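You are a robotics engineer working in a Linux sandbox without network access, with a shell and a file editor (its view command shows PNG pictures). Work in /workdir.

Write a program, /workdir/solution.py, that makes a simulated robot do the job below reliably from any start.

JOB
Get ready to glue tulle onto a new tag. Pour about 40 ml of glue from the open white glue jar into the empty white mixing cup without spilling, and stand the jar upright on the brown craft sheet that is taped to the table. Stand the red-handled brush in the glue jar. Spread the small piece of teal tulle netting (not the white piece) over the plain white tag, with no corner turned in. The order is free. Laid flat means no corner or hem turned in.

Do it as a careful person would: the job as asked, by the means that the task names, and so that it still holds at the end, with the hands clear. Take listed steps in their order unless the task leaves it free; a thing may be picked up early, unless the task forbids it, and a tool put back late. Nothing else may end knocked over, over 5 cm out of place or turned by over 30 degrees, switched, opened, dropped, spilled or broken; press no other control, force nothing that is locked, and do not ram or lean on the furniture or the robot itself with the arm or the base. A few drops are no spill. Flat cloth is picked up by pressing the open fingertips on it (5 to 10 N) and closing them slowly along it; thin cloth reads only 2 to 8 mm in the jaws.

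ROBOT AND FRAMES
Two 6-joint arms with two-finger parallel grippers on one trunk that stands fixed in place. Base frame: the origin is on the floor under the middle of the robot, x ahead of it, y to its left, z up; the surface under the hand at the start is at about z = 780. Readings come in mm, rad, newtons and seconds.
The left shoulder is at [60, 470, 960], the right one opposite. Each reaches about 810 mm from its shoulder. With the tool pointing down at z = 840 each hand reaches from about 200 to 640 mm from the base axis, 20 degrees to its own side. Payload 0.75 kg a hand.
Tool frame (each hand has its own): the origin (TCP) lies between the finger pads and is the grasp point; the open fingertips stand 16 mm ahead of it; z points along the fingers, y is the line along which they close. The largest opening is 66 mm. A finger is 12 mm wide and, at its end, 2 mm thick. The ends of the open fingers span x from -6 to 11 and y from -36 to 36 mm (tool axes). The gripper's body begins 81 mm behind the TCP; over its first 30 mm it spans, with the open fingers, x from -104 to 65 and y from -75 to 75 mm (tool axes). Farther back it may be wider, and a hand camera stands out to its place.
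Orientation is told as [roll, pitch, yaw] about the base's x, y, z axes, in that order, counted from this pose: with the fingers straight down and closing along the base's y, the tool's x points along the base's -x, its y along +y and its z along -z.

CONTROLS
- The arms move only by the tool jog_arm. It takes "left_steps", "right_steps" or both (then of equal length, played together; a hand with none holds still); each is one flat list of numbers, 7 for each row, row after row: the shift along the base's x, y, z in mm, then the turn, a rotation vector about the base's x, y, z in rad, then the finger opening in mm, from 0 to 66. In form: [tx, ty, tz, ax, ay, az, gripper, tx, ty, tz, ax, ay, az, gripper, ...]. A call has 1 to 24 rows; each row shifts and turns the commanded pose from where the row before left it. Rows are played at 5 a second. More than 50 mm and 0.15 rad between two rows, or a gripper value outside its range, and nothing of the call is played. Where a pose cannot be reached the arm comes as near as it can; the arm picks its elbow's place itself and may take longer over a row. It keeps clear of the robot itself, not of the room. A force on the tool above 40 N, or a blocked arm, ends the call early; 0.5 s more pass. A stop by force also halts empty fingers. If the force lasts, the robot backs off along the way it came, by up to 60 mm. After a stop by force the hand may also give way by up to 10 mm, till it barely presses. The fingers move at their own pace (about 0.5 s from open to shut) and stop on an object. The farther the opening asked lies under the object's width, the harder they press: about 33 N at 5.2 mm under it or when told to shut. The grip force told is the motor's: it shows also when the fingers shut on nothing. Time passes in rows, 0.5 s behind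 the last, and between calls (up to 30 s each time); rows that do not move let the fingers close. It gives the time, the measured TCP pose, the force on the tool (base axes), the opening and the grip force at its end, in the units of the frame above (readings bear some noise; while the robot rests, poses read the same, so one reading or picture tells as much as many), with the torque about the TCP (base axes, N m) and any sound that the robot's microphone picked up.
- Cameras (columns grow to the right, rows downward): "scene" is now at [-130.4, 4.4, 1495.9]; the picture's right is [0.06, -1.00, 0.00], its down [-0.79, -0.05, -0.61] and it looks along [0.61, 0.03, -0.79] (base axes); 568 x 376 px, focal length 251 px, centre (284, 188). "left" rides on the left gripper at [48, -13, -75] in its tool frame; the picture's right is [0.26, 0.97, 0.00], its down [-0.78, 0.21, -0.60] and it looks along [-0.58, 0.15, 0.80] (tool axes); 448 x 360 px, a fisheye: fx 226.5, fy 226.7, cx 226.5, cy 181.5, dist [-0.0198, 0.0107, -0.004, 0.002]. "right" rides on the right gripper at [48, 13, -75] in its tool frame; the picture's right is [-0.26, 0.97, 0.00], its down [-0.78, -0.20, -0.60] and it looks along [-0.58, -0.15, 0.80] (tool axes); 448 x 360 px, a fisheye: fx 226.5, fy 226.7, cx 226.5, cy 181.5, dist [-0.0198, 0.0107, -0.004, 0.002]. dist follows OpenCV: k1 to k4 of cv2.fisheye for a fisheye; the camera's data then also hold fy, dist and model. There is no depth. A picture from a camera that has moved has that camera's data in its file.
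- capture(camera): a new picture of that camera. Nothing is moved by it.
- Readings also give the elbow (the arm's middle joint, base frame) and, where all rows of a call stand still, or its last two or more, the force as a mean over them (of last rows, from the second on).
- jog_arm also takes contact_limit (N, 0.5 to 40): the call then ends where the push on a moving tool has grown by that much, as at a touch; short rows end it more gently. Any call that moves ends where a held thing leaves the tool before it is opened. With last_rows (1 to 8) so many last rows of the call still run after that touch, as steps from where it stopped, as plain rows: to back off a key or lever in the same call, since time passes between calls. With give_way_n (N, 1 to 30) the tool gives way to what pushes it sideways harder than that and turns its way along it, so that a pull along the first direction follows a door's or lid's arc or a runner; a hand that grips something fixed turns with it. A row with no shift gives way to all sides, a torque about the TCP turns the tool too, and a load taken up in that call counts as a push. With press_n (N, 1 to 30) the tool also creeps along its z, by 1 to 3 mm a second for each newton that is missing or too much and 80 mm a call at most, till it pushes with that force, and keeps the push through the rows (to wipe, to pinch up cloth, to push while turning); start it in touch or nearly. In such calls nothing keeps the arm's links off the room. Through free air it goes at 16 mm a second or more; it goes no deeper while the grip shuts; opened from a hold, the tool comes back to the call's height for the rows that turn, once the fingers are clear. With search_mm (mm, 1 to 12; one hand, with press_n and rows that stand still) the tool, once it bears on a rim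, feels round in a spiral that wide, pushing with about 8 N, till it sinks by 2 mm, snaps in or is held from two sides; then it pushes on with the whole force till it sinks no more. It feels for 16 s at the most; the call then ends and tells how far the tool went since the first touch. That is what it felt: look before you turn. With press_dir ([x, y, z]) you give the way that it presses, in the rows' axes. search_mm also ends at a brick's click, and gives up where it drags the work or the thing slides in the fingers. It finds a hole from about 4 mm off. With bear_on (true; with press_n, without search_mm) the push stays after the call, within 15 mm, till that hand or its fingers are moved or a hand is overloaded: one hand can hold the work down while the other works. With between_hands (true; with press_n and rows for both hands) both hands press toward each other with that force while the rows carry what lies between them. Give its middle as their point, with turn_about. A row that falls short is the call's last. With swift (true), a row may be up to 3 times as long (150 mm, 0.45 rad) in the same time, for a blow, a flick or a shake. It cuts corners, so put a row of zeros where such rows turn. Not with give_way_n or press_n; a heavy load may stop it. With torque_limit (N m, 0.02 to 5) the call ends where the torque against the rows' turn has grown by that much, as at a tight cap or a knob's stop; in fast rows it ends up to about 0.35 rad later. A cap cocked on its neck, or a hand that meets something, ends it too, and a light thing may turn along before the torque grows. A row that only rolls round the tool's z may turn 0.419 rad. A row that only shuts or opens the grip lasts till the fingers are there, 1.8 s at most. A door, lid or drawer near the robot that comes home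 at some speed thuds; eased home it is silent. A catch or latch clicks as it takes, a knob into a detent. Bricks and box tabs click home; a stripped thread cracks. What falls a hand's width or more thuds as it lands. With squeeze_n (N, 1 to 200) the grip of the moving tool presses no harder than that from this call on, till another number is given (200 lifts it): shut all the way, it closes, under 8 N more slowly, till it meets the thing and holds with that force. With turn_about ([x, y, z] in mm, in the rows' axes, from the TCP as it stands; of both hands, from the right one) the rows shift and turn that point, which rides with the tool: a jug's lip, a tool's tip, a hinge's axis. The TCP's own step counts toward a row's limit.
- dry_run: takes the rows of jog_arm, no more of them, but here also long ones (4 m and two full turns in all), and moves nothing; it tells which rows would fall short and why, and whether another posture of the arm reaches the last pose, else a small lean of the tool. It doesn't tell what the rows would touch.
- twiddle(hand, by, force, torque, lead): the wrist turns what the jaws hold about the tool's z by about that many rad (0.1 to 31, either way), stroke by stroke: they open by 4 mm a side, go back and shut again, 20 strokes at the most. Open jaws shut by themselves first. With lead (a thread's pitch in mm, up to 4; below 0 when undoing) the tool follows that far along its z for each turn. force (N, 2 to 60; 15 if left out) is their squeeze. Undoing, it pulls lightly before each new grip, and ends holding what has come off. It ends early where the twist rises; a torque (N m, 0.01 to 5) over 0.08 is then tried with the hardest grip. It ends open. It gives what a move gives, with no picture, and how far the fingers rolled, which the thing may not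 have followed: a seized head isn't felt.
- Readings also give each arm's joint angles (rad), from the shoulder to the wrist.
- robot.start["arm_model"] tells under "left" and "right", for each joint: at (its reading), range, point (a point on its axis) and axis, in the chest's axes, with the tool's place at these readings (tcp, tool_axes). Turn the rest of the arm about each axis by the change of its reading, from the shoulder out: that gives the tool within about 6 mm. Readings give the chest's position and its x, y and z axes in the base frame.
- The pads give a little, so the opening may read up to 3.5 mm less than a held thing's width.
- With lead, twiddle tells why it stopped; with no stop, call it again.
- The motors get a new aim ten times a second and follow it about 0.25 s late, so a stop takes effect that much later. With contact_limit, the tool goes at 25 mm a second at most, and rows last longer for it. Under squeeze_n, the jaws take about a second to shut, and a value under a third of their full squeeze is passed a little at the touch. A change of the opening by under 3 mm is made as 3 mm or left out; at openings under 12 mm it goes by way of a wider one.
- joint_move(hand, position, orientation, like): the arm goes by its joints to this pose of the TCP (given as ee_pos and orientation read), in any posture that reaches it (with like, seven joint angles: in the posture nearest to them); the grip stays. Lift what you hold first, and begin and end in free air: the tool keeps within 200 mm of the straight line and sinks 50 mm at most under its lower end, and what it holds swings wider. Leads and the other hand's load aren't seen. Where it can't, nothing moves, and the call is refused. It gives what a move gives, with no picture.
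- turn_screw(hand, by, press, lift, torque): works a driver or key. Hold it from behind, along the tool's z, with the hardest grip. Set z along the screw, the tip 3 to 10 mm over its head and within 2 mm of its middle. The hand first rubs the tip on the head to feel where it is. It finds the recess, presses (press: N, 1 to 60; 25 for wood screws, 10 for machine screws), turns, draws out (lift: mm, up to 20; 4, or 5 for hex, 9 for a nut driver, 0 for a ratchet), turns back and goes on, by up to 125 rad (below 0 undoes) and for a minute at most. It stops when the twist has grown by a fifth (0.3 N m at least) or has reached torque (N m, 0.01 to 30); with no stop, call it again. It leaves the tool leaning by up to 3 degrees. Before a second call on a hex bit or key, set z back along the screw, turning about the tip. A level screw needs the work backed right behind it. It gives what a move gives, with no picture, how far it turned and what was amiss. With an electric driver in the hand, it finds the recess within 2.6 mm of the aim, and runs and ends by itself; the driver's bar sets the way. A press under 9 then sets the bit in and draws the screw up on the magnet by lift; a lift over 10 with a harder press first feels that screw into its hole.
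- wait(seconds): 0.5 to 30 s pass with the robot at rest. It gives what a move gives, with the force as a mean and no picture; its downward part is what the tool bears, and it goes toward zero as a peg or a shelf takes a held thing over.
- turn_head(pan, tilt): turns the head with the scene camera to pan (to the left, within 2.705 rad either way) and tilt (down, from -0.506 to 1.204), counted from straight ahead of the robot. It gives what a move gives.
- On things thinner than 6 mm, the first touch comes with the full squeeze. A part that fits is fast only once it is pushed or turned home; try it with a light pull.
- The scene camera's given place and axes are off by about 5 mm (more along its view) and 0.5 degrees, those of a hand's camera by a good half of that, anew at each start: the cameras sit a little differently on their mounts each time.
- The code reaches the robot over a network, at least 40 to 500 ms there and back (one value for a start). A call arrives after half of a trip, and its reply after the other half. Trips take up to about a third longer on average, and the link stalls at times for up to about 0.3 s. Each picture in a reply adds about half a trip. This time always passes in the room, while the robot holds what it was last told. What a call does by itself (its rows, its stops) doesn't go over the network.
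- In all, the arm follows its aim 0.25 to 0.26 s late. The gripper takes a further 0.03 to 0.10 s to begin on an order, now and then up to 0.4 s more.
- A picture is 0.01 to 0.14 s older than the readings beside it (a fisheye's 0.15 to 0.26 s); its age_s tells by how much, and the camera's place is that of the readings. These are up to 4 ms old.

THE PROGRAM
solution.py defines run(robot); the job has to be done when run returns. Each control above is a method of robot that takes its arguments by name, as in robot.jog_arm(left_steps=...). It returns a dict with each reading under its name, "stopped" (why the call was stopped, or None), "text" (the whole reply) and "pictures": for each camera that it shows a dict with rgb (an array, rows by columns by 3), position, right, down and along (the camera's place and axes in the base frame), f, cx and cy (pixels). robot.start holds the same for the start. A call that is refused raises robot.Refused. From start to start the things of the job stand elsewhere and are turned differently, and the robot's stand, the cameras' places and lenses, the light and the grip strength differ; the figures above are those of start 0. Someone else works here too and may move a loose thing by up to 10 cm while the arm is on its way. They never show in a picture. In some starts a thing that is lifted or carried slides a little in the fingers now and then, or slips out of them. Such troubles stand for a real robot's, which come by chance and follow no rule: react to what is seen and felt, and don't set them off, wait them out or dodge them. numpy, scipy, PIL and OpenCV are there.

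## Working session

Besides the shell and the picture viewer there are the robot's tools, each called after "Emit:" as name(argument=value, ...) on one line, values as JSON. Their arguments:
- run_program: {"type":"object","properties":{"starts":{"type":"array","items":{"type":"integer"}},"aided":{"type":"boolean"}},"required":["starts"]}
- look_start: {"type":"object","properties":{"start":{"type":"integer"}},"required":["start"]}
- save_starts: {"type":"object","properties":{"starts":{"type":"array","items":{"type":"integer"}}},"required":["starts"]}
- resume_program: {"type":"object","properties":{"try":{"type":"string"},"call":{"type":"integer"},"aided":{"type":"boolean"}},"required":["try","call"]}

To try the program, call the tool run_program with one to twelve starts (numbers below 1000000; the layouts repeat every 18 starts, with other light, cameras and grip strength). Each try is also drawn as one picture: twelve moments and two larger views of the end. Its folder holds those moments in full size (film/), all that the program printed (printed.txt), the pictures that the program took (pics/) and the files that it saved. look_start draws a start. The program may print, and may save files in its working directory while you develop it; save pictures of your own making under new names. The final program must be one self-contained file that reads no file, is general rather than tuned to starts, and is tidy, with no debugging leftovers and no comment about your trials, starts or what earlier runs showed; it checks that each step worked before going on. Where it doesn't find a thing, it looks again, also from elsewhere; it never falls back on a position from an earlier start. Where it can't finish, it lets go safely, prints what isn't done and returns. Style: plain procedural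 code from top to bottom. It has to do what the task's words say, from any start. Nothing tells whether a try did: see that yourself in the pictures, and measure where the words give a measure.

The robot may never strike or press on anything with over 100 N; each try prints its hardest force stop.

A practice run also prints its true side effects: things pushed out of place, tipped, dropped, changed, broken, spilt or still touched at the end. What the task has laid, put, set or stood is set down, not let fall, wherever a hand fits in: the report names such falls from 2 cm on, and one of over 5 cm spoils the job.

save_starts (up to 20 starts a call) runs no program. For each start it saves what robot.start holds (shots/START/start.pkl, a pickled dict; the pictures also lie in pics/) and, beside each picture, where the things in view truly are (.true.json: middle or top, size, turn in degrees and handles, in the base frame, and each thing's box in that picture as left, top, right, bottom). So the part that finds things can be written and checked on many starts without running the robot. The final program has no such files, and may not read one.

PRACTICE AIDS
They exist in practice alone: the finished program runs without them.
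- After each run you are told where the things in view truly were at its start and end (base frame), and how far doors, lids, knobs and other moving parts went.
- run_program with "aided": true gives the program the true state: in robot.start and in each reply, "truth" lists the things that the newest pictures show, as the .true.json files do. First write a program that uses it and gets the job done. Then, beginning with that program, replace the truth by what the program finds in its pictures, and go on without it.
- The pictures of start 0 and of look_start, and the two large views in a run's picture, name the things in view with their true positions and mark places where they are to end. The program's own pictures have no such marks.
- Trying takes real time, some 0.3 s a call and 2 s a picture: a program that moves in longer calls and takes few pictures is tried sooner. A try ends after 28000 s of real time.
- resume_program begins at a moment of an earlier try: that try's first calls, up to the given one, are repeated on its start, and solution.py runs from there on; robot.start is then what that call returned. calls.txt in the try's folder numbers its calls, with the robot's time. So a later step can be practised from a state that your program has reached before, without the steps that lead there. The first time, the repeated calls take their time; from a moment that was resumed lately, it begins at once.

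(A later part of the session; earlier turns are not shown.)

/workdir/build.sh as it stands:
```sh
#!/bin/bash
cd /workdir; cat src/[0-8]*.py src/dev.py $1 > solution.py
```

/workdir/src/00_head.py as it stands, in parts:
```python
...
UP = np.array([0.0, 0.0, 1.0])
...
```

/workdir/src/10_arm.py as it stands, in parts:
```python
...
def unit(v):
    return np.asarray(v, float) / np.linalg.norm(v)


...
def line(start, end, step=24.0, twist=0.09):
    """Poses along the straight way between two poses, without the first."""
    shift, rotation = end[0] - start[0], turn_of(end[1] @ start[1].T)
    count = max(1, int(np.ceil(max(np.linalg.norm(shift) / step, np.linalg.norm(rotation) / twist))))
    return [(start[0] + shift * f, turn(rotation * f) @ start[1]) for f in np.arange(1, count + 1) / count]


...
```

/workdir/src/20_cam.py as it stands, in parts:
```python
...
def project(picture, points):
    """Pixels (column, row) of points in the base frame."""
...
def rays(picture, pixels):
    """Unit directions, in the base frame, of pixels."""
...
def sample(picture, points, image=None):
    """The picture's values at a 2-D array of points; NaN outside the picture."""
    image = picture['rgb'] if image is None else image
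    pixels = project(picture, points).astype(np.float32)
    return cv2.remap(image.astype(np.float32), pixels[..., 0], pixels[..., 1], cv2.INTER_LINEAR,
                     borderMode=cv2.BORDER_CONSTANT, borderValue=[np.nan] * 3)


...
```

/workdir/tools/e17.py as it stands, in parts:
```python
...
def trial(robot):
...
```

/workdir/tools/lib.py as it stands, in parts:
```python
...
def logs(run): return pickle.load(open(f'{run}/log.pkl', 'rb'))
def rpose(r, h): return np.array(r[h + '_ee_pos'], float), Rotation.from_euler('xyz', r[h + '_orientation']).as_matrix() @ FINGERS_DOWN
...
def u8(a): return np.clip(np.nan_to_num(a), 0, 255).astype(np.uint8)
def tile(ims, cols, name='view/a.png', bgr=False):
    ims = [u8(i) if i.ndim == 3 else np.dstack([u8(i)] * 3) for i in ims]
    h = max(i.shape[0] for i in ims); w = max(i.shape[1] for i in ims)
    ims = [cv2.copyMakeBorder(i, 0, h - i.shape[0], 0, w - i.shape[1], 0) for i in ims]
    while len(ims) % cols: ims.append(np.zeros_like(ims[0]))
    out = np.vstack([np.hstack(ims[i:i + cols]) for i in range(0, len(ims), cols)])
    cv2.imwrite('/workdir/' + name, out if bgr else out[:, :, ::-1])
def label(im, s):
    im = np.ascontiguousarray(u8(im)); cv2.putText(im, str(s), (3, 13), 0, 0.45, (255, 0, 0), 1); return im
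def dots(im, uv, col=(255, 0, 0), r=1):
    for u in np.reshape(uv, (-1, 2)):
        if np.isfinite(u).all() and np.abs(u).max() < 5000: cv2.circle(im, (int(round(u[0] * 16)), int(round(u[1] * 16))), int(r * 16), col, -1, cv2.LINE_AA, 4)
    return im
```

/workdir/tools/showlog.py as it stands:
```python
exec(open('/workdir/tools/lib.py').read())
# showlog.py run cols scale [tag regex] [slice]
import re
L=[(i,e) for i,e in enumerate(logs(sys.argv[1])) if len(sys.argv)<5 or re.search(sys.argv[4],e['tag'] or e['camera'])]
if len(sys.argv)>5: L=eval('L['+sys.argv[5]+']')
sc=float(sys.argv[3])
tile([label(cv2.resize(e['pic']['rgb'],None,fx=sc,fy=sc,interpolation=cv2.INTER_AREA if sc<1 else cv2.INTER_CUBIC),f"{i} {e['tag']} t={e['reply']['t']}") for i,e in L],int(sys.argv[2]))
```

Emit:
run_program(starts=[0,1,4,5,8,9], aided=true)

```text
start 0: the program crashed; ended at 81 s after 50 calls; force stops 0; side effects: glue brush is still touched; picture: runs/019_start0/film.png
truly, at the start (base frame, mm): glue jar middle [492.0, 261.0, 822.0], turned 80.0 degrees; mixing cup middle [362.0, 340.0, 805.0], turned 40.0 degrees; craft sheet top [740.0, 120.0, 780.0], turned -90.0 degrees; glue brush middle [338.0, -5.0, 785.0], turned -90.0 degrees; tulle piece middle [490.0, -1.0, 783.0], its own corners [[450.0, 30.0, 780.0], [461.0, -42.0, 781.0], [530.0, -34.0, 781.0], [518.0, 41.0, 782.0]], 99% lying open; white chipboard tag top [370.0, 116.0, 781.0], turned -138.0 degrees; white chipboard tag middle [370.0, 116.0, 781.0], turned -138.0 degrees
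truly, at the end (base frame, mm): glue brush middle [671.0, 244.0, 1003.0], turned 127.0 degrees; white chipboard tag top [370.0, 116.0, 781.0], turned -138.0 degrees; white chipboard tag middle [370.0, 116.0, 781.0], turned -138.0 degrees; heat tool middle [647.0, -429.0, 805.0], turned -65.0 degrees
truly, parts that move: heat tool switch slides from 0 (shut) to 10 (open) mm: 0 at the start, 0 to 0 on the way, 0 at the end
Traceback (most recent call last):
  File "solution.py", line 326, in run
    trial(robot)
    ~~~~~^^^^^^^
  File "solution.py", line 386, in trial
    move(robot, 'right', *view('right', jar + UP * 30, bearing('right', jar) + D(da), D(55), 270), step=40, twist=0.13); look(robot, 'right', f'obs{k}'); show('right')
    ~~~~^^^^^^^^^^^^^^^^^^^^^^^^^^^^^^^^^^^^^^^^^^^^^^^^^^^^^^^^^^^^^^^^^^^^^^^^^^^^^^^^^^^^^^^^^^^^^^^^^^^^^^^^^^^^^^^
  File "solution.py", line 147, in move
    stopped = follow(robot, hand, line(pose(hand), goal, step, twist))
  File "solution.py", line 133, in follow
    raise Unfinished('a pose is out of reach')
<run_path>.Unfinished: a pose is out of reach

start 1: the program crashed; ended at 98 s after 55 calls; force stops 0; side effects: glue brush is still touched; picture: runs/019_start1/film.png
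truly, at the start (base frame, mm): glue jar middle [459.0, 446.0, 822.0], turned -43.0 degrees; mixing cup middle [308.0, 271.0, 805.0], turned -146.0 degrees; craft sheet top [690.0, 70.0, 780.0], turned -90.0 degrees; glue brush middle [288.0, -55.0, 785.0], turned -90.0 degrees; tulle piece middle [440.0, -51.0, 783.0], its own corners [[400.0, -20.0, 780.0], [411.0, -92.0, 781.0], [480.0, -84.0, 781.0], [468.0, -9.0, 782.0]], 99% lying open; white chipboard tag top [448.0, 129.0, 781.0], turned -145.0 degrees; white chipboard tag middle [448.0, 129.0, 781.0], turned -145.0 degrees
truly, at the end (base frame, mm): glue jar middle [579.0, 178.0, 823.0], turned -40.0 degrees; craft sheet top [690.0, 70.0, 780.0], turned -90.0 degrees; glue brush middle [610.0, 160.0, 965.0], turned 82.0 degrees; white chipboard tag top [448.0, 129.0, 781.0], turned -145.0 degrees; white chipboard tag middle [448.0, 129.0, 781.0], turned -145.0 degrees; decorated tag middle [685.0, 49.0, 792.0], turned -87.0 degrees; tulle piece middle [638.0, 291.0, 783.0], its own corners [[575.0, 336.0, 781.0], [578.0, 239.0, 781.0], [700.0, 238.0, 781.0], [697.0, 345.0, 782.0]], 92% lying open; brown chipboard tag middle [600.0, 430.0, 781.0], turned -87.0 degrees; flat brush middle [944.0, 223.0, 865.0], turned 104.0 degrees; glue jar lid middle [777.0, -75.0, 787.0], turned -90.0 degrees; dream stamp middle [750.0, 435.0, 793.0], turned -84.0 degrees; wide brush middle [967.0, 236.0, 865.0], turned -12.0 degrees; gesso pot lid middle [950.0, 80.0, 829.0], turned -82.0 degrees; fine brush middle [972.0, 199.0, 865.0], turned -131.0 degrees; brush pot middle [965.0, 220.0, 830.0], turned -90.0 degrees; gesso pot middle [950.0, 80.0, 806.0], turned -82.0 degrees
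truly, parts that move: heat tool switch slides from 0 (shut) to 10 (open) mm: 0 at the start, 0 to 0 on the way, 0 at the end
Traceback (most recent call last):
  File "solution.py", line 326, in run
    trial(robot)
    ~~~~~^^^^^^^
  File "solution.py", line 386, in trial
    move(robot, 'right', *view('right', jar + UP * 30, bearing('right', jar) + D(da), D(55), 270), step=40, twist=0.13); look(robot, 'right', f'obs{k}'); show('right')
    ~~~~^^^^^^^^^^^^^^^^^^^^^^^^^^^^^^^^^^^^^^^^^^^^^^^^^^^^^^^^^^^^^^^^^^^^^^^^^^^^^^^^^^^^^^^^^^^^^^^^^^^^^^^^^^^^^^^
  File "solution.py", line 147, in move
    stopped = follow(robot, hand, line(pose(hand), goal, step, twist))
  File "solution.py", line 133, in follow
    raise Unfinished('a pose is out of reach')
<run_path>.Unfinished: a pose is out of reach

start 4: the program crashed; ended at 85 s after 46 calls; force stops 0; side effects: glue brush is still touched; picture: runs/019_start4/film.png
truly, at the start (base frame, mm): glue jar middle [504.0, 298.0, 822.0], turned 94.0 degrees; mixing cup middle [361.0, 402.0, 805.0], turned -118.0 degrees; craft sheet top [740.0, 70.0, 780.0], turned -90.0 degrees; glue brush middle [338.0, -55.0, 785.0], turned -90.0 degrees; tulle piece middle [490.0, -51.0, 783.0], its own corners [[450.0, -20.0, 780.0], [461.0, -92.0, 781.0], [530.0, -84.0, 781.0], [518.0, -9.0, 782.0]], 99% lying open; white chipboard tag top [472.0, 180.0, 781.0], turned 93.0 degrees; white chipboard tag middle [472.0, 180.0, 781.0], turned 93.0 degrees; brown chipboard tag middle [650.0, 430.0, 781.0], turned -87.0 degrees; tulle piece middle [688.0, 291.0, 783.0], its own corners [[625.0, 336.0, 781.0], [628.0, 238.0, 781.0], [750.0, 238.0, 781.0], [747.0, 345.0, 782.0]], 92% lying open
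truly, at the end (base frame, mm): glue brush middle [666.0, 148.0, 977.0], turned 55.0 degrees; tulle piece middle [490.0, -51.0, 783.0], its own corners [[450.0, -20.0, 780.0], [461.0, -92.0, 781.0], [530.0, -84.0, 781.0], [518.0, -9.0, 782.0]], 99% lying open; decorated tag middle [735.0, 49.0, 792.0], turned -87.0 degrees; white chipboard tag middle [472.0, 180.0, 781.0], turned 93.0 degrees; paper towel middle [689.0, -199.0, 782.0], its own corners [[661.0, -116.0, 782.0], [611.0, -238.0, 781.0], [717.0, -282.0, 780.0], [768.0, -160.0, 781.0]], 100% lying open; heat tool middle [647.0, -479.0, 805.0], turned -65.0 degrees
truly, parts that move: heat tool switch slides from 0 (shut) to 10 (open) mm: 0 at the start, 0 to 0 on the way, 0 at the end
Traceback (most recent call last):
  File "solution.py", line 326, in run
    trial(robot)
    ~~~~~^^^^^^^
  File "solution.py", line 386, in trial
    move(robot, 'right', *view('right', jar + UP * 30, bearing('right', jar) + D(da), D(55), 270), step=40, twist=0.13); look(robot, 'right', f'obs{k}'); show('right')
    ~~~~^^^^^^^^^^^^^^^^^^^^^^^^^^^^^^^^^^^^^^^^^^^^^^^^^^^^^^^^^^^^^^^^^^^^^^^^^^^^^^^^^^^^^^^^^^^^^^^^^^^^^^^^^^^^^^^
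  File "solution.py", line 147, in move
    stopped = follow(robot, hand, line(pose(hand), goal, step, twist))
  File "solution.py", line 133, in follow
    raise Unfinished('a pose is out of reach')
<run_path>.Unfinished: a pose is out of reach

start 5: the program crashed; ended at 81 s after 48 calls; force stops 0; side effects: glue brush is still touched; picture: runs/019_start5/film.png
truly, at the start (base frame, mm): glue jar middle [394.0, 213.0, 822.0], turned -102.0 degrees; mixing cup middle [351.0, 367.0, 805.0], turned 166.0 degrees; craft sheet top [740.0, 120.0, 780.0], turned -90.0 degrees; glue brush middle [338.0, -5.0, 785.0], turned -90.0 degrees; tulle piece middle [490.0, -1.0, 783.0], its own corners [[450.0, 30.0, 780.0], [461.0, -42.0, 781.0], [530.0, -34.0, 781.0], [518.0, 41.0, 782.0]], 99% lying open; white chipboard tag top [345.0, 95.0, 781.0], turned 15.0 degrees; white chipboard tag middle [345.0, 95.0, 781.0], turned 15.0 degrees
truly, at the end (base frame, mm): glue brush middle [661.0, 211.0, 963.0], turned 55.0 degrees; tulle piece middle [490.0, -1.0, 783.0], its own corners [[450.0, 30.0, 780.0], [461.0, -42.0, 781.0], [530.0, -34.0, 781.0], [518.0, 41.0, 782.0]], 99% lying open; white chipboard tag top [345.0, 95.0, 781.0], turned 15.0 degrees; decorated tag middle [736.0, 99.0, 792.0], turned -87.0 degrees; brown chipboard tag middle [650.0, 480.0, 781.0], turned -87.0 degrees; glue jar lid middle [827.0, -25.0, 787.0], turned -90.0 degrees; gesso pot middle [1000.0, 130.0, 806.0], turned -82.0 degrees; white chipboard tag middle [345.0, 95.0, 781.0], turned 15.0 degrees; heat tool middle [647.0, -429.0, 805.0], turned -65.0 degrees
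truly, parts that move: heat tool switch slides from 0 (shut) to 10 (open) mm: 0 at the start, 0 to 0 on the way, 0 at the end
Traceback (most recent call last):
  File "solution.py", line 326, in run
    trial(robot)
    ~~~~~^^^^^^^
  File "solution.py", line 386, in trial
    move(robot, 'right', *view('right', jar + UP * 30, bearing('right', jar) + D(da), D(55), 270), step=40, twist=0.13); look(robot, 'right', f'obs{k}'); show('right')
    ~~~~^^^^^^^^^^^^^^^^^^^^^^^^^^^^^^^^^^^^^^^^^^^^^^^^^^^^^^^^^^^^^^^^^^^^^^^^^^^^^^^^^^^^^^^^^^^^^^^^^^^^^^^^^^^^^^^
  File "solution.py", line 147, in move
    stopped = follow(robot, hand, line(pose(hand), goal, step, twist))
  File "solution.py", line 133, in follow
    raise Unfinished('a pose is out of reach')
<run_path>.Unfinished: a pose is out of reach

start 8: the program crashed; ended at 76 s after 49 calls; force stops 0; side effects: glue brush is still touched; picture: runs/019_start8/film.png
truly, at the start (base frame, mm): glue jar middle [487.0, 345.0, 822.0], turned 70.0 degrees; mixing cup middle [320.0, 322.0, 805.0], turned -117.0 degrees; craft sheet top [740.0, 120.0, 780.0], turned -90.0 degrees; glue brush middle [338.0, -5.0, 785.0], turned -90.0 degrees; tulle piece middle [490.0, -1.0, 783.0], its own corners [[450.0, 30.0, 780.0], [461.0, -42.0, 781.0], [530.0, -34.0, 781.0], [518.0, 41.0, 782.0]], 99% lying open; white chipboard tag top [419.0, 120.0, 781.0], turned -44.0 degrees; white chipboard tag middle [419.0, 120.0, 781.0], turned -44.0 degrees
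truly, at the end (base frame, mm): glue jar middle [623.0, 223.0, 823.0], turned 93.0 degrees; glue brush middle [657.0, 205.0, 974.0], turned 56.0 degrees; tulle piece middle [490.0, -1.0, 783.0], its own corners [[450.0, 30.0, 780.0], [461.0, -42.0, 781.0], [530.0, -34.0, 781.0], [518.0, 41.0, 782.0]], 99% lying open; decorated tag middle [735.0, 99.0, 792.0], turned -87.0 degrees; white chipboard tag middle [419.0, 120.0, 781.0], turned -44.0 degrees; heat tool middle [647.0, -429.0, 805.0], turned -65.0 degrees
truly, parts that move: heat tool switch slides from 0 (shut) to 10 (open) mm: 0 at the start, 0 to 0 on the way, 0 at the end
Traceback (most recent call last):
  File "solution.py", line 326, in run
    trial(robot)
    ~~~~~^^^^^^^
  File "solution.py", line 386, in trial
    move(robot, 'right', *view('right', jar + UP * 30, bearing('right', jar) + D(da), D(55), 270), step=40, twist=0.13); look(robot, 'right', f'obs{k}'); show('right')
    ~~~~^^^^^^^^^^^^^^^^^^^^^^^^^^^^^^^^^^^^^^^^^^^^^^^^^^^^^^^^^^^^^^^^^^^^^^^^^^^^^^^^^^^^^^^^^^^^^^^^^^^^^^^^^^^^^^^
  File "solution.py", line 147, in move
    stopped = follow(robot, hand, line(pose(hand), goal, step, twist))
  File "solution.py", line 133, in follow
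    raise Unfinished('a pose is out of reach')
<run_path>.Unfinished: a pose is out of reach

start 9: the program crashed; ended at 78 s after 55 calls; force stops 0; side effects: glue brush is still touched; picture: runs/019_start9/film.png
truly, at the start (base frame, mm): glue jar middle [499.0, 396.0, 822.0], turned -91.0 degrees; mixing cup middle [348.0, 353.0, 805.0], turned -27.0 degrees; craft sheet top [740.0, 70.0, 780.0], turned -90.0 degrees; glue brush middle [338.0, -55.0, 785.0], turned -90.0 degrees; tulle piece middle [490.0, -51.0, 783.0], its own corners [[450.0, -20.0, 780.0], [461.0, -92.0, 781.0], [530.0, -84.0, 781.0], [518.0, -9.0, 782.0]], 99% lying open; white chipboard tag top [455.0, 140.0, 781.0], turned -141.0 degrees; heat tool middle [647.0, -479.0, 805.0], turned -65.0 degrees; white chipboard tag middle [455.0, 140.0, 781.0], turned -141.0 degrees; brown chipboard tag middle [650.0, 430.0, 781.0], turned -87.0 degrees; tulle piece middle [688.0, 291.0, 783.0], its own corners [[625.0, 336.0, 781.0], [628.0, 239.0, 781.0], [750.0, 238.0, 781.0], [747.0, 345.0, 782.0]], 92% lying open; sponge middle [765.0, -480.0, 796.0]
truly, at the end (base frame, mm): glue brush middle [654.0, 148.0, 976.0], turned 53.0 degrees; tulle piece middle [490.0, -51.0, 783.0], its own corners [[450.0, -20.0, 780.0], [461.0, -92.0, 781.0], [530.0, -84.0, 781.0], [518.0, -9.0, 782.0]], 99% lying open; white chipboard tag top [455.0, 140.0, 781.0], turned -141.0 degrees; decorated tag middle [735.0, 49.0, 792.0], turned -87.0 degrees; white chipboard tag middle [455.0, 140.0, 781.0], turned -141.0 degrees; brush pot middle [1015.0, 220.0, 830.0], turned -90.0 degrees; paper towel middle [689.0, -199.0, 782.0], its own corners [[661.0, -116.0, 782.0],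 [611.0, -238.0, 781.0], [718.0, -282.0, 780.0], [768.0, -160.0, 781.0]], 100% lying open; heat tool middle [647.0, -479.0, 805.0], turned -65.0 degrees
truly, parts that move: heat tool switch slides from 0 (shut) to 10 (open) mm: 0 at the start, 0 to 0 on the way, 0 at the end
Traceback (most recent call last):
  File "solution.py", line 326, in run
    trial(robot)
    ~~~~~^^^^^^^
  File "solution.py", line 386, in trial
    move(robot, 'right', *view('right', jar + UP * 30, bearing('right', jar) + D(da), D(55), 270), step=40, twist=0.13); look(robot, 'right', f'obs{k}'); show('right')
    ~~~~^^^^^^^^^^^^^^^^^^^^^^^^^^^^^^^^^^^^^^^^^^^^^^^^^^^^^^^^^^^^^^^^^^^^^^^^^^^^^^^^^^^^^^^^^^^^^^^^^^^^^^^^^^^^^^^
  File "solution.py", line 147, in move
    stopped = follow(robot, hand, line(pose(hand), goal, step, twist))
  File "solution.py", line 133, in follow
    raise Unfinished('a pose is out of reach')
<run_path>.Unfinished: a pose is out of reach
```

```bash
cd /workdir && python3 - <<'EOF'
s=open('src/dev.py').read()
s=s.replace("""        trial(robot)
    finally:""","""        trial(robot)
    except Exception as e:
        import traceback; traceback.print_exc(file=sys.stdout); print('EXC', repr(e), file=keep)
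    finally:""")
open('src/dev.py','w').write(s)
EOF
for s in 0 1; do sed -e "s/'name': //g; s/'size': \[[^]]*\], //g; s/foot_top_z/ftz/g" runs/019_start$s/dev.txt; done; grep -h -E "^(shut|lift |above|down)" runs/019_start[4589]/dev.txt; python3 tools/showlog.py runs/019_start1 5 0.7 "" 4:
```

```text
[489.5 261.3 860.1] 0.5900375785644796 0.30482125
[489.  260.6 859.8] 0.4901802 0.38913527
gripped t 26.1 p [489.8 265.9 859.6]  q [ -8.  32.  95. -52.  63. -63.] F [-10.6   1.1   3.2] w 53.1 33.0 
{'glue jar', 'centre': [496.0, 257.0, 822.0], 'yaw': 83.0, 'tilt': 0, 'ftz': [780.0, 865.0]}
over t 32.0 p [616.7 230.2 926.8]  q [ -12.   36.   75.  -51.   48. -101.] F [-20.5   5.6  -0.2] w 0.0 25.7 
{'glue jar', 'centre': [496.0, 257.0, 822.0], 'yaw': 83.0, 'tilt': 0, 'ftz': [780.0, 865.0]}
{'glue jar', 'centre': [496.0, 257.0, 822.0], 'yaw': 83.0, 'tilt': 0, 'ftz': [780.0, 865.0]}
down -0.7 t 37.4 p [618.9 228.9 850.9]  q [-12.  43.  78. -60.  42. -88.] F [-0.4  0.6  5.3] w 0.0 25.8 
{'glue jar', 'centre': [496.0, 257.0, 822.0], 'yaw': 83.0, 'tilt': 0, 'ftz': [780.0, 865.0]}
open t 39.2 p [619.  228.9 850.2]  q [-12.  43.  78. -61.  42. -88.] F [-4.1  1.2  4.1] w 65.9 0.0 
{'glue jar', 'centre': [496.0, 257.0, 822.0], 'yaw': 83.0, 'tilt': 0, 'ftz': [780.0, 865.0]}
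{'glue jar', 'centre': [496.0, 257.0, 822.0], 'yaw': 83.0, 'tilt': 0, 'ftz': [780.0, 865.0]}
jar seen [627.2 252.4 906. ] 0.18258259 0.017381027
lean 0
down 5.5 t 62.5 p [305.1  -5.  798.5]  q [-63.  47.  67.   0.  66. 117.] F [-2.   2.9  8.3] w 29.8 0.1 
{'glue brush', 'centre': [338.0, 2.0, 785.0], 'yaw': -92.0, 'tilt': 92, 'ftz': [775.0, 795.0]}
shut t 65.0 p [304.7  -6.8 798. ]  q [-63.  47.  67.  -0.  66. 117.] F [-1.5  2.8  7.3] w 6.9 32.6 
{'glue brush', 'centre': [338.0, 5.0, 786.0], 'yaw': -92.0, 'tilt': 90, 'ftz': [778.0, 794.0]}
lift t 67.8 p [305.5  -3.5 851. ]  q [-63.  44.  63.  -0.  75. 117.] F [-1.5  1.1 -8. ] w 6.9 32.7 
{'glue brush', 'centre': [338.0, 8.0, 839.0], 'yaw': -90.0, 'tilt': 89, 'ftz': [830.0, 847.0]}
above t 80.8 p [ 667.5  237.6 1044.8]  q [-21.  24.  83.   0.   5.  -0.] F [18.5 -7.1 -1.8] w 6.7 33.2 
[453.3 438.5 861.6] 0.6232340734368529 0.28486836
[454.7 438.2 862. ] 0.5307619 0.35627258
gripped t 30.9 p [453.5 442.1 862.5]  q [ 17.  21. 115. -55.  60. -54.] F [-12.3  -2.1   3.8] w 53.5 32.9 
{'glue jar', 'centre': [459.0, 445.0, 896.0], 'yaw': -44.0, 'tilt': 1, 'ftz': [853.0, 940.0]}
over t 38.5 p [571.1 183.5 940.7]  q [-18.  31.  81. -51.  47. -99.] F [-16.7   6.7  -1.5] w 53.5 31.9 
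{'glue jar', 'centre': [579.0, 183.0, 906.0], 'yaw': -40.0, 'tilt': 3, 'ftz': [861.0, 950.0]}
{'glue jar', 'centre': [578.0, 181.0, 840.0], 'yaw': -40.0, 'tilt': 3, 'ftz': [796.0, 884.0]}
down 6.8 t 44.4 p [569.4 177.5 861.3]  q [-18.  38.  85. -64.  41. -84.] F [-6.6  1.9  7.2] w 53.4 32.4 
{'glue jar', 'centre': [578.0, 178.0, 824.0], 'yaw': -40.0, 'tilt': 3, 'ftz': [780.0, 869.0]}
open t 47.5 p [569.9 177.4 861.8]  q [-18.  38.  85. -64.  41. -83.] F [ 0.5 -0.8  1.1] w 66.0 0.1 
{'glue jar', 'centre': [579.0, 178.0, 823.0], 'yaw': -40.0, 'tilt': 0, 'ftz': [780.0, 865.0]}
{'glue jar', 'centre': [579.0, 178.0, 823.0], 'yaw': -40.0, 'tilt': 0, 'ftz': [780.0, 865.0]}
jar seen [572.9 171.  857.2] 0.7076417 0.35854012
lean 0
down 1.5 t 71.7 p [254.5 -55.9 794.5]  q [-70.  53.  56.   0.  71. 110.] F [-1.5  4.2  7.5] w 30.1 0.2 
{'glue brush', 'centre': [288.0, -55.0, 785.0], 'yaw': -90.0, 'tilt': 91, 'ftz': [776.0, 793.0]}
shut t 74.5 p [254.8 -55.1 794.1]  q [-70.  53.  55.   0.  71. 110.] F [-6.9 22.6  5.9] w 6.1 32.6 
{'glue brush', 'centre': [289.0, -60.0, 785.0], 'yaw': -90.0, 'tilt': 90, 'ftz': [778.0, 793.0]}
lift t 77.5 p [254.4 -56.1 840.8]  q [-70.  51.  51.   0.  79. 111.] F [-1.2  2.5 -7.9] w 6.1 32.5 
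{'glue brush', 'centre': [288.0, -61.0, 832.0], 'yaw': -91.0, 'tilt': 89, 'ftz': [824.0, 840.0]}
above t 93.1 p [610.4 149.7 995.2]  q [-30.  26.  91.  -1.  -5.   1.] F [ 0.2 -0.4 -6.4] w 6.5 33.2 
 t 96.9 p [ 470.8   81.8 1002.9]  q [ 58.  49.  34. -18.  59.  26.] F [-15.1 -26.   -7.4] w 66.0 0.1 
down 9.7 t 38.4 p [621.3 179.  875.8]  q [-17.  44.  70. -55.  45. -96.] F [-14.6   4.9   8.8] w 53.8 32.5 
down 10.4 t 65.8 p [303.2 -55.1 803.4]  q [-65.  57.  47.  -0.  76. 115.] F [ 1.7 -4.4  4.8] w 29.6 0.1 
shut t 68.5 p [303.  -54.4 801. ]  q [-65.  57.  47.  -0.  75. 115.] F [-5.7 11.8  3. ] w 6.8 33.5 
lift t 71.7 p [304.3 -56.5 867.5]  q [-65.  55.  38.  -0.  86. 115.] F [ 2.  -2.5 -5.4] w 6.8 32.8 
above t 85.2 p [ 664.4  154.1 1017.4]  q [-28.  32.  76.  -1.   4.   1.] F [ 18.9 -11.   -1.7] w 6.8 33.1 
down 9.0 t 37.8 p [620.1 228.  862.9]  q [-12.  41.  79. -60.  42. -89.] F [ 5.1 -0.8  9.1] w 54.0 23.8 
down 1.8 t 62.9 p [304.6  -4.  794.8]  q [-63.  47.  68.   0.  65. 118.] F [ 4.4 -6.1 10.9] w 30.0 0.1 
shut t 65.5 p [304.5  -4.1 794.8]  q [-63.  47.  68.   0.  65. 118.] F [-5.8 14.6  7.6] w 6.5 23.7 
lift t 68.2 p [303.2  -3.4 840.1]  q [-63.  44.  64.   0.  73. 117.] F [ 0.7 -0.8 -9.2] w 6.5 23.6 
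above t 81.1 p [ 662.7  206.2 1001.8]  q [-24.  29.  84.   3.  -1.  -3.] F [19.1 -8.6 -4.7] w 6.8 24.2 
down 7.8 t 34.3 p [620.4 228.  870.9]  q [-12.  41.  78. -60.  43. -90.] F [-2.4 -0.2  7.9] w 53.6 20.9 
down 3.0 t 57.8 p [304.1  -5.1 796. ]  q [-63.  47.  67.   0.  65. 117.] F [ 0.4 -4.3 10.8] w 30.4 0.6 
shut t 60.3 p [306.6  -3.4 795.7]  q [-62.  47.  68.  -0.  65. 118.] F [-1.7  3.1  9.9] w 6.8 20.6 
lift t 62.8 p [306.8  -3.2 842.8]  q [-62.  44.  64.   0.  73. 117.] F [ 0.   1.4 -8.6] w 6.8 21.1 
above t 75.9 p [ 660.3  204.1 1010.3]  q [-24.  28.  84.  -2.   0.   2.] F [-1.  -0.3 -9.5] w 6.6 21.5 
down 7.3 t 37.9 p [620.5 179.2 871.5]  q [-17.  45.  71. -56.  44. -94.] F [ 2.  -0.6  7.8] w 54.0 24.2 
down 4.5 t 61.8 p [303.  -53.6 797.5]  q [-65.  57.  47.  -0.  75. 115.] F [  5.2 -13.2  11.1] w 30.6 1.6 
shut t 64.0 p [303.9 -52.4 797.2]  q [-65.  57.  47.  -0.  75. 115.] F [  6.9 -14.9  12.5] w 6.8 23.9 
lift t 66.4 p [303.  -51.3 847. ]  q [-65.  55.  42.  -0.  84. 115.] F [ 1.1 -0.4 -8.8] w 6.5 24.0 
above t 78.3 p [ 659.8  153.6 1012. ]  q [-28.  32.  77.  -2.   3.   2.] F [ 19.3 -11.1  -1.4] w 6.5 23.4 
```

View /workdir/view/a.png

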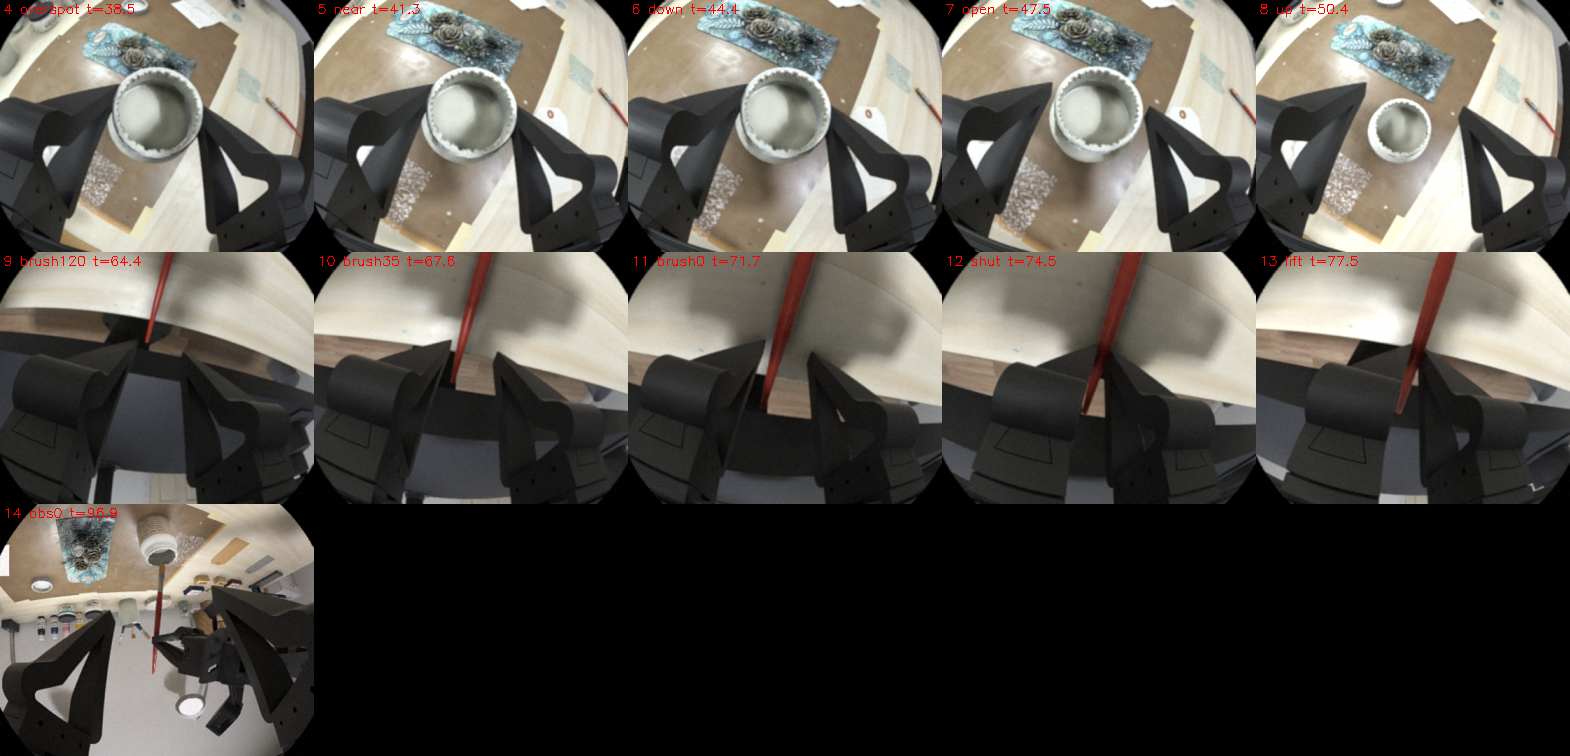

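```bash
cd /workdir && sed -n 1,30p runs/019_start0/calls.txt | cut -c1-220 | tail -16; for s in 4 5 8 9; do sed -e "s/'name': //g; s/'size': \[[^]]*\], //g; s/foot_top_z/ftz/g" runs/019_start$s/dev.txt | sed -n '2,13p' | cut -c1-130; done; python3 - <<'EOF'
exec(open('/workdir/tools/lib.py').read())
ims=[]
for s in (0,1,4,5,8,9):
    L=logs(f'runs/019_start{s}')
    for e in (L[2],L[3],L[6]): ims.append(label(e['pic']['rgb'][30:280,110:370],f"{s} {e['tag']}"))
tile(ims,6)
EOF
```

```text
15 22.1 s jog_arm
16 22.4 s capture
17 24.1 s jog_arm
18 26.1 s jog_arm
19 29.1 s jog_arm
20 29.4 s capture
21 32.0 s jog_arm
22 32.2 s capture
23 34.5 s jog_arm
24 34.7 s capture
25 37.4 s jog_arm
26 37.6 s capture
27 39.2 s jog_arm
28 39.4 s capture
29 41.9 s jog_arm
30 42.1 s capture
[511.1 300.2 874.5] 0.5901922 0.39738816
gripped t 24.6 p [511.  305.5 874.1]  q [ -3.  31.  93. -51.  65. -65.] F [-0.6  0.1  4.8] w 53.8 32.7 
{'glue jar', 'centre': [508.0, 301.0, 892.0], 'yaw': 95.0, 'tilt': 2, 'ftz': [848.0, 936.0]}
over t 30.7 p [618.7 179.5 955.9]  q [ -17.   38.   65.  -45.   52. -108.] F [-19.4   7.1  -2.3] w 53.8 33.1 
{'glue jar', 'centre': [620.0, 171.0, 901.0], 'yaw': 118.0, 'tilt': 2, 'ftz': [857.0, 946.0]}
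{'glue jar', 'centre': [621.0, 170.0, 836.0], 'yaw': 118.0, 'tilt': 3, 'ftz': [792.0, 880.0]}
down 9.7 t 38.4 p [621.3 179.  875.8]  q [-17.  44.  70. -55.  45. -96.] F [-14.6   4.9   8.8] w 53.8 32.5 
{'glue jar', 'centre': [620.0, 170.0, 823.0], 'yaw': 118.0, 'tilt': 0, 'ftz': [780.0, 866.0]}
open t 41.2 p [621.3 178.9 876.2]  q [-17.  45.  70. -55.  45. -96.] F [-11.3   3.5   0.1] w 65.8 0.0 
{'glue jar', 'centre': [620.0, 170.0, 823.0], 'yaw': 118.0, 'tilt': 0, 'ftz': [780.0, 865.0]}
{'glue jar', 'centre': [620.0, 170.0, 823.0], 'yaw': 118.0, 'tilt': 0, 'ftz': [780.0, 865.0]}
jar seen [625.9 174.3 877.2] 0.7324409223332718 0.37844428
[392.3 215.2 862.6] 0.5854536 0.3866616
gripped t 22.8 p [393.7 220.1 861.9]  q [-17.  24. 110. -54.  61. -56.] F [-3.5  0.7  5.7] w 54.0 23.8 
{'glue jar', 'centre': [395.0, 214.0, 895.0], 'yaw': -102.0, 'tilt': 0, 'ftz': [852.0, 938.0]}
over t 29.0 p [618.1 230.8 939.3]  q [ -13.   35.   74.  -49.   49. -102.] F [-18.8   5.4  -1.1] w 54.0 24.0 
{'glue jar', 'centre': [624.0, 225.0, 899.0], 'yaw': -59.0, 'tilt': 2, 'ftz': [855.0, 943.0]}
{'glue jar', 'centre': [625.0, 223.0, 837.0], 'yaw': -59.0, 'tilt': 2, 'ftz': [793.0, 881.0]}
down 9.0 t 37.8 p [620.1 228.  862.9]  q [-12.  41.  79. -60.  42. -89.] F [ 5.1 -0.8  9.1] w 54.0 23.8 
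{'glue jar', 'centre': [625.0, 222.0, 823.0], 'yaw': -58.0, 'tilt': 0, 'ftz': [780.0, 866.0]}
open t 40.1 p [620.2 228.1 863. ]  q [-12.  41.  79. -60.  42. -89.] F [-8.2  1.9  0.6] w 66.0 0.0 
{'glue jar', 'centre': [625.0, 222.0, 823.0], 'yaw': -58.0, 'tilt': 0, 'ftz': [780.0, 865.0]}
{'glue jar', 'centre': [625.0, 222.0, 823.0], 'yaw': -58.0, 'tilt': 0, 'ftz': [780.0, 865.0]}
jar seen [622.9 222.7 864. ] 0.7017635 0.32538387
[488.4 343.2 872.3] 0.5686744 0.34192264
gripped t 23.6 p [487.9 348.5 871.1]  q [  3.  26. 103. -53.  63. -61.] F [10.1  0.4  0.1] w 53.6 21.0 
{'glue jar', 'centre': [488.0, 346.0, 896.0], 'yaw': 69.0, 'tilt': 0, 'ftz': [853.0, 939.0]}
over t 29.0 p [619.  228.8 950.8]  q [ -13.   34.   73.  -48.   50. -104.] F [-19.7   4.9  -2.6] w 53.6 21.3 
{'glue jar', 'centre': [623.0, 224.0, 905.0], 'yaw': 92.0, 'tilt': 4, 'ftz': [859.0, 950.0]}
{'glue jar', 'centre': [621.0, 223.0, 840.0], 'yaw': 92.0, 'tilt': 4, 'ftz': [794.0, 885.0]}
down 7.8 t 34.3 p [620.4 228.  870.9]  q [-12.  41.  78. -60.  43. -90.] F [-2.4 -0.2  7.9] w 53.6 20.9 
{'glue jar', 'centre': [622.0, 224.0, 824.0], 'yaw': 93.0, 'tilt': 2, 'ftz': [780.0, 868.0]}
open t 36.2 p [619.3 230.1 863.4]  q [-12.  41.  78. -59.  42. -89.] F [-8.3  1.4  3.9] w 66.0 0.1 
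{'glue jar', 'centre': [623.0, 223.0, 823.0], 'yaw': 93.0, 'tilt': 0, 'ftz': [780.0, 865.0]}
{'glue jar', 'centre': [623.0, 223.0, 823.0], 'yaw': 93.0, 'tilt': 0, 'ftz': [780.0, 865.0]}
jar seen [621.8 221.3 871.4] 0.7302933113388779 0.34928772
[504.8 396.9 872.4] 0.51130676 0.37440506
gripped t 25.8 p [505.6 401.3 872.2]  q [ 10.  27. 101. -52.  63. -61.] F [-4.9 -0.5  3.7] w 54.4 23.5 
{'glue jar', 'centre': [502.0, 398.0, 894.0], 'yaw': -90.0, 'tilt': 1, 'ftz': [851.0, 937.0]}
over t 32.0 p [619.4 180.1 950.8]  q [ -17.   39.   65.  -46.   52. -108.] F [-19.8   6.7  -1.6] w 54.4 24.1 
{'glue jar', 'centre': [620.0, 171.0, 903.0], 'yaw': -78.0, 'tilt': 3, 'ftz': [858.0, 948.0]}
{'glue jar', 'centre': [620.0, 170.0, 838.0], 'yaw': -78.0, 'tilt': 4, 'ftz': [793.0, 884.0]}
down 7.3 t 37.9 p [620.5 179.2 871.5]  q [-17.  45.  71. -56.  44. -94.] F [ 2.  -0.6  7.8] w 54.0 24.2 
{'glue jar', 'centre': [618.0, 172.0, 823.0], 'yaw': -77.0, 'tilt': 1, 'ftz': [780.0, 866.0]}
open t 39.5 p [620.4 181.5 865.7]  q [-17.  45.  71. -56.  44. -94.] F [-7.2  2.   3.4] w 65.9 0.1 
{'glue jar', 'centre': [619.0, 172.0, 823.0], 'yaw': -77.0, 'tilt': 0, 'ftz': [780.0, 865.0]}
{'glue jar', 'centre': [619.0, 172.0, 823.0], 'yaw': -77.0, 'tilt': 0, 'ftz': [780.0, 865.0]}
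jar seen [622.2 174.2 871.5] 0.7033274406408415 0.37581232
```

View /workdir/view/a.png

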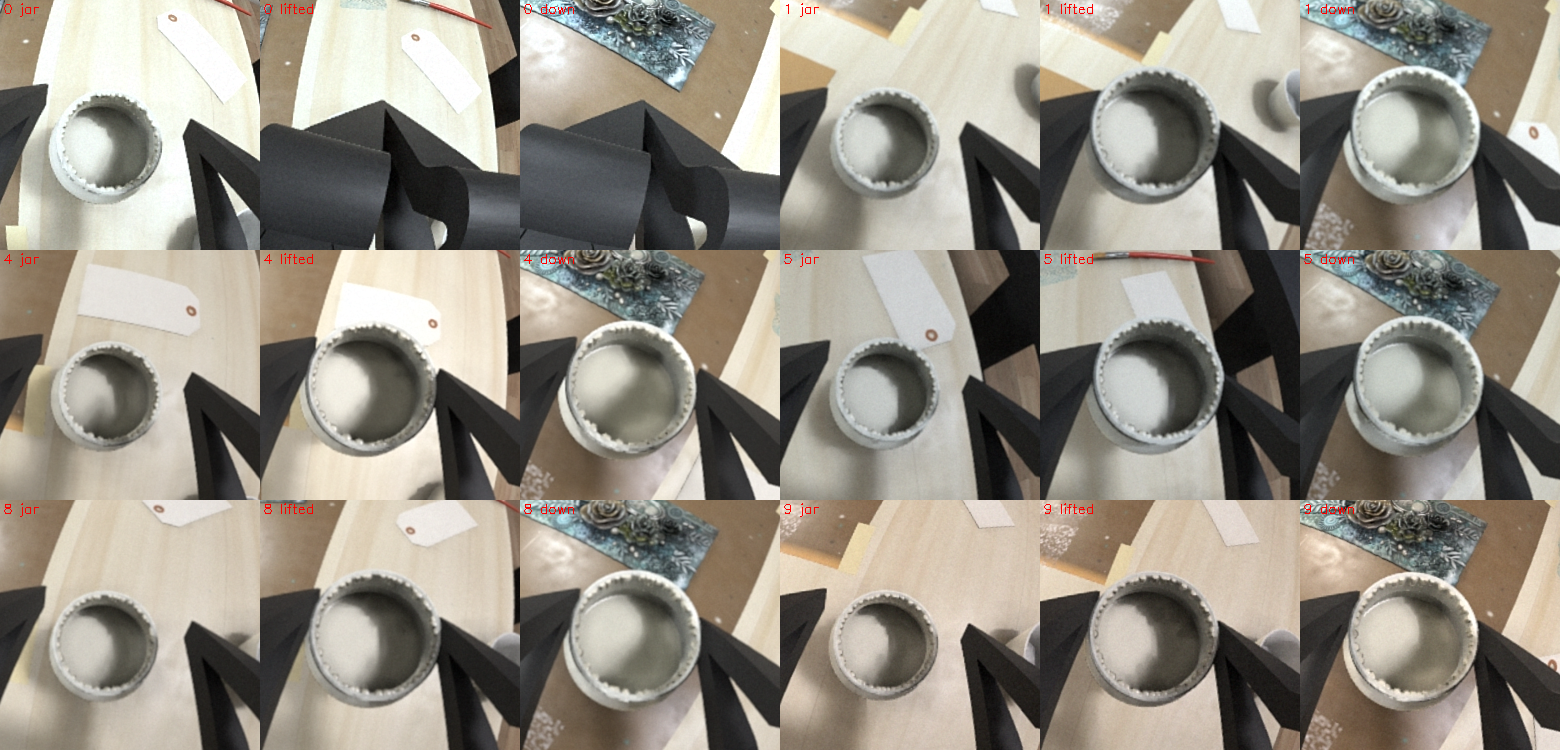

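```bash
cd /workdir && python3 - <<'EOF'
exec(open('/workdir/tools/lib.py').read())
ims=[]
for s in (0,1,4,5,8,9):
    L=logs(f'runs/019_start{s}')
    e=L[1]; pic=e['pic']; p,R=rpose(e['reply'],'left')
    print(s, R.T@(pic['position']-p), (R.T@pic['along']).round(3).tolist(), pic['f'], pic['cx'], pic['cy'], e['reply']['left_gripper_width'])
    k=3
    im=cv2.resize(pic['rgb'][90:200,110:340],None,fx=k,fy=k,interpolation=cv2.INTER_CUBIC)
    im=u8(255*(im/255.)**0.6)
    for x in (-6,6,11):
        uv=project(pic,p+np.array([[x,-33,16],[x,33,16]])@R.T)
        dots(im,(uv-[110,90]+0.5)*k-0.5,(255,0,0) if x<0 else (0,0,255),1.5)
    ims.append(label(im,s))
tile(ims,2)
EOF
```

```text
0 [ 47.9 -11.2 -73.7] [-0.576, 0.154, 0.803] 226.5 226.5 181.5 65.9
1 [ 47.6 -12.5 -74.9] [-0.574, 0.154, 0.804] 226.5 226.5 181.5 66.0
4 [ 48.2 -13.7 -73.8] [-0.579, 0.154, 0.801] 226.5 226.5 181.5 66.0
5 [ 46.9 -12.9 -74.4] [-0.578, 0.153, 0.802] 226.5 226.5 181.5 66.0
8 [ 48.3 -13.1 -73.5] [-0.576, 0.153, 0.803] 226.5 226.5 181.5 66.0
9 [ 48.2 -13.8 -74.4] [-0.577, 0.153, 0.802] 226.5 226.5 181.5 65.9
```

View /workdir/view/a.png

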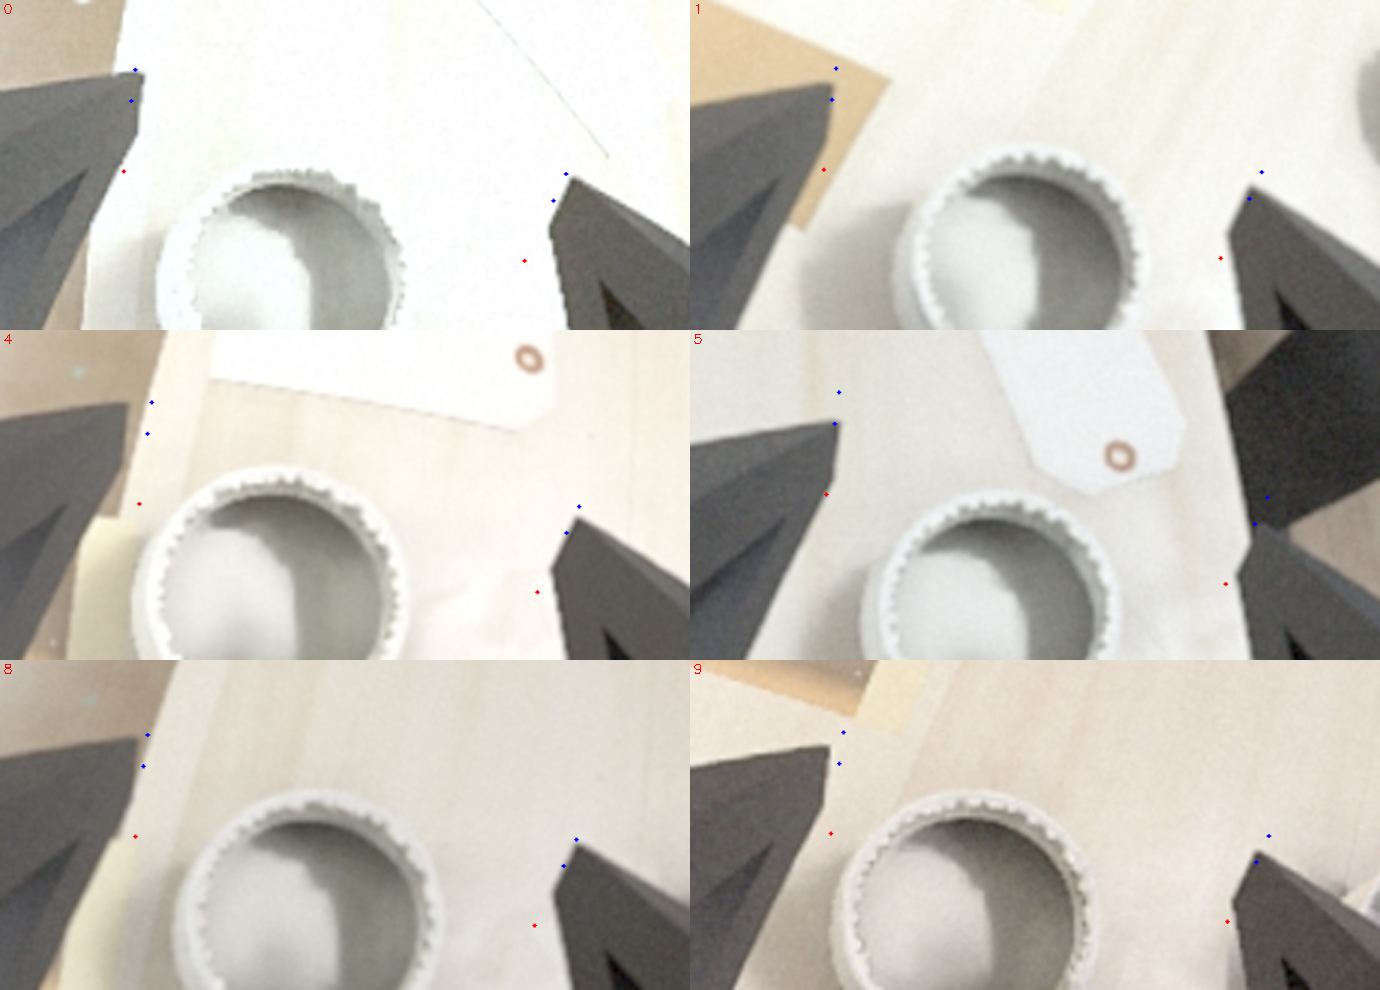

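```bash
cd /workdir && cat > /tmp/cal.py <<'EOF'
exec(open('/workdir/tools/lib.py').read())
def px(P,oy=660): return (np.array(P,float)-[0,oy]+0.5)/3-0.5+[110,90]
O=[px([(0,755),(137,739),(131,797),(62,940)]),px([(690,915),(577,845),(553,893),(566,988)])]
def poly(o): return np.vstack([np.linspace(o[i],o[i+1],n) for i,n in ((0,14),(1,8),(2,14))])
def edges(pic):
    g=np.log(np.clip(cv2.GaussianBlur(pic['rgb'].astype(np.float32).mean(2),(0,0),1.0),0,170)+40); gy,gx=np.gradient(g); return np.hypot(gx,gy)
def val(E,uv): return cv2.remap(E,uv[...,0].astype(np.float32),uv[...,1].astype(np.float32),cv2.INTER_CUBIC)
data=[]
for run in sorted(glob.glob('runs/018_*')+glob.glob('runs/019_*')):
    for e in logs(run):
        if e['tag'] in('jar','jar70','tag') and e['camera']=='left':
            E=edges(e['pic']); out=[]
            for o in O:
                s=np.stack(np.meshgrid(np.arange(-16,16,.25),np.arange(-16,16,.25)),-1).reshape(-1,1,2)
                sc=val(E,poly(o)[None]+s).mean(1); out.append(o+s[sc.argmax()])
            data.append((run,e,out)); break
P=[]
for run,e,out in data:
    pic=e['pic']; p,R=rpose(e['reply'],'left'); c=R.T@(pic['position']-p); pts=[]
    for side,o in zip((-1,1),out):
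        d=rays(pic,o)@R
        pts.append(c+d*((side*33-c[1])/d[:,1])[:,None] if 0 else c+d*((np.array([2,16,16,-3.])-c[2])/d[:,2])[:,None])
    P.append(pts); print(run,np.array(pts)[:,1].ravel())
P=np.array(P); print(P.mean(0)); print(P.std(0))
e=logs('runs/019_start1')[-1]; pic=e['pic']
jar=np.array([579,178,780.]); d=unit(np.r_[(jar-pic['position'])[:2],0]); a=np.cross(UP,d)
s=np.arange(-60,60,.2); z=np.arange(130,-30,-.2)
im=u8(sample(pic,jar+s[None,:,None]*a+z[:,None,None]*UP))
for zz in range(0,101,10): cv2.line(im,(0,int((130-zz)*5)),(20,int((130-zz)*5)),(255,0,0))
for ss in range(-50,51,10): cv2.line(im,(int((ss+60)*5),0),(int((ss+60)*5),20),(255,0,0))
tile([im],1)
EOF
python3 /tmp/cal.py
```

```text
runs/018_start20 [  7.7 -33.6  16.    8.7  29.7  16. ]
runs/018_start21 [ 12.2 -28.2  16.   12.2  38.6  16. ]
runs/018_start22 [  5.8 -33.1  16.    6.1  33.2  16. ]
runs/018_start23 [  8.9 -31.9  16.    9.3  35.9  16. ]
runs/018_start27 [  7.2 -31.9  16.    7.6  33.6  16. ]
runs/018_start29 [ 10.6 -34.6  16.   10.9  31.5  16. ]
runs/018_start33 [ 13.4 -36.9  16.   13.6  35.7  16. ]
runs/018_start34 [  7.6 -32.   16.    7.8  33.2  16. ]
runs/018_start35 [  2.5 -37.6  16.    2.7  31.5  16. ]
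runs/019_start0 [ 10.6 -32.   16.   11.   34.8  16. ]
runs/019_start1 [  8.2 -33.5  16.    8.   33.1  16. ]
runs/019_start4 [ 10.2 -36.7  16.    9.1  33.7  16. ]
runs/019_start5 [  6.  -32.7  16.    6.5  34.3  16. ]
runs/019_start8 [ 10.1 -34.4  16.   10.7  33.7  16. ]
runs/019_start9 [  8.  -35.1  16.    8.   32.3  16. ]
[[[  9.1 -49.2   2. ]
  [  8.6 -33.6  16. ]
  [ -1.  -33.5  16. ]
  [-15.2 -37.6  -3. ]]

 [[  9.4  49.3   2. ]
  [  8.8  33.7  16. ]
  [ -0.6  33.5  16. ]
  [ -4.9  32.8  -3. ]]]
[[[2.5 2.4 0. ]
  [2.7 2.3 0. ]
  [2.9 2.4 0. ]
  [3.3 2.4 0. ]]

 [[2.6 2.1 0. ]
  [2.6 2.  0. ]
  [2.8 2.1 0. ]
  [2.7 1.9 0. ]]]
```

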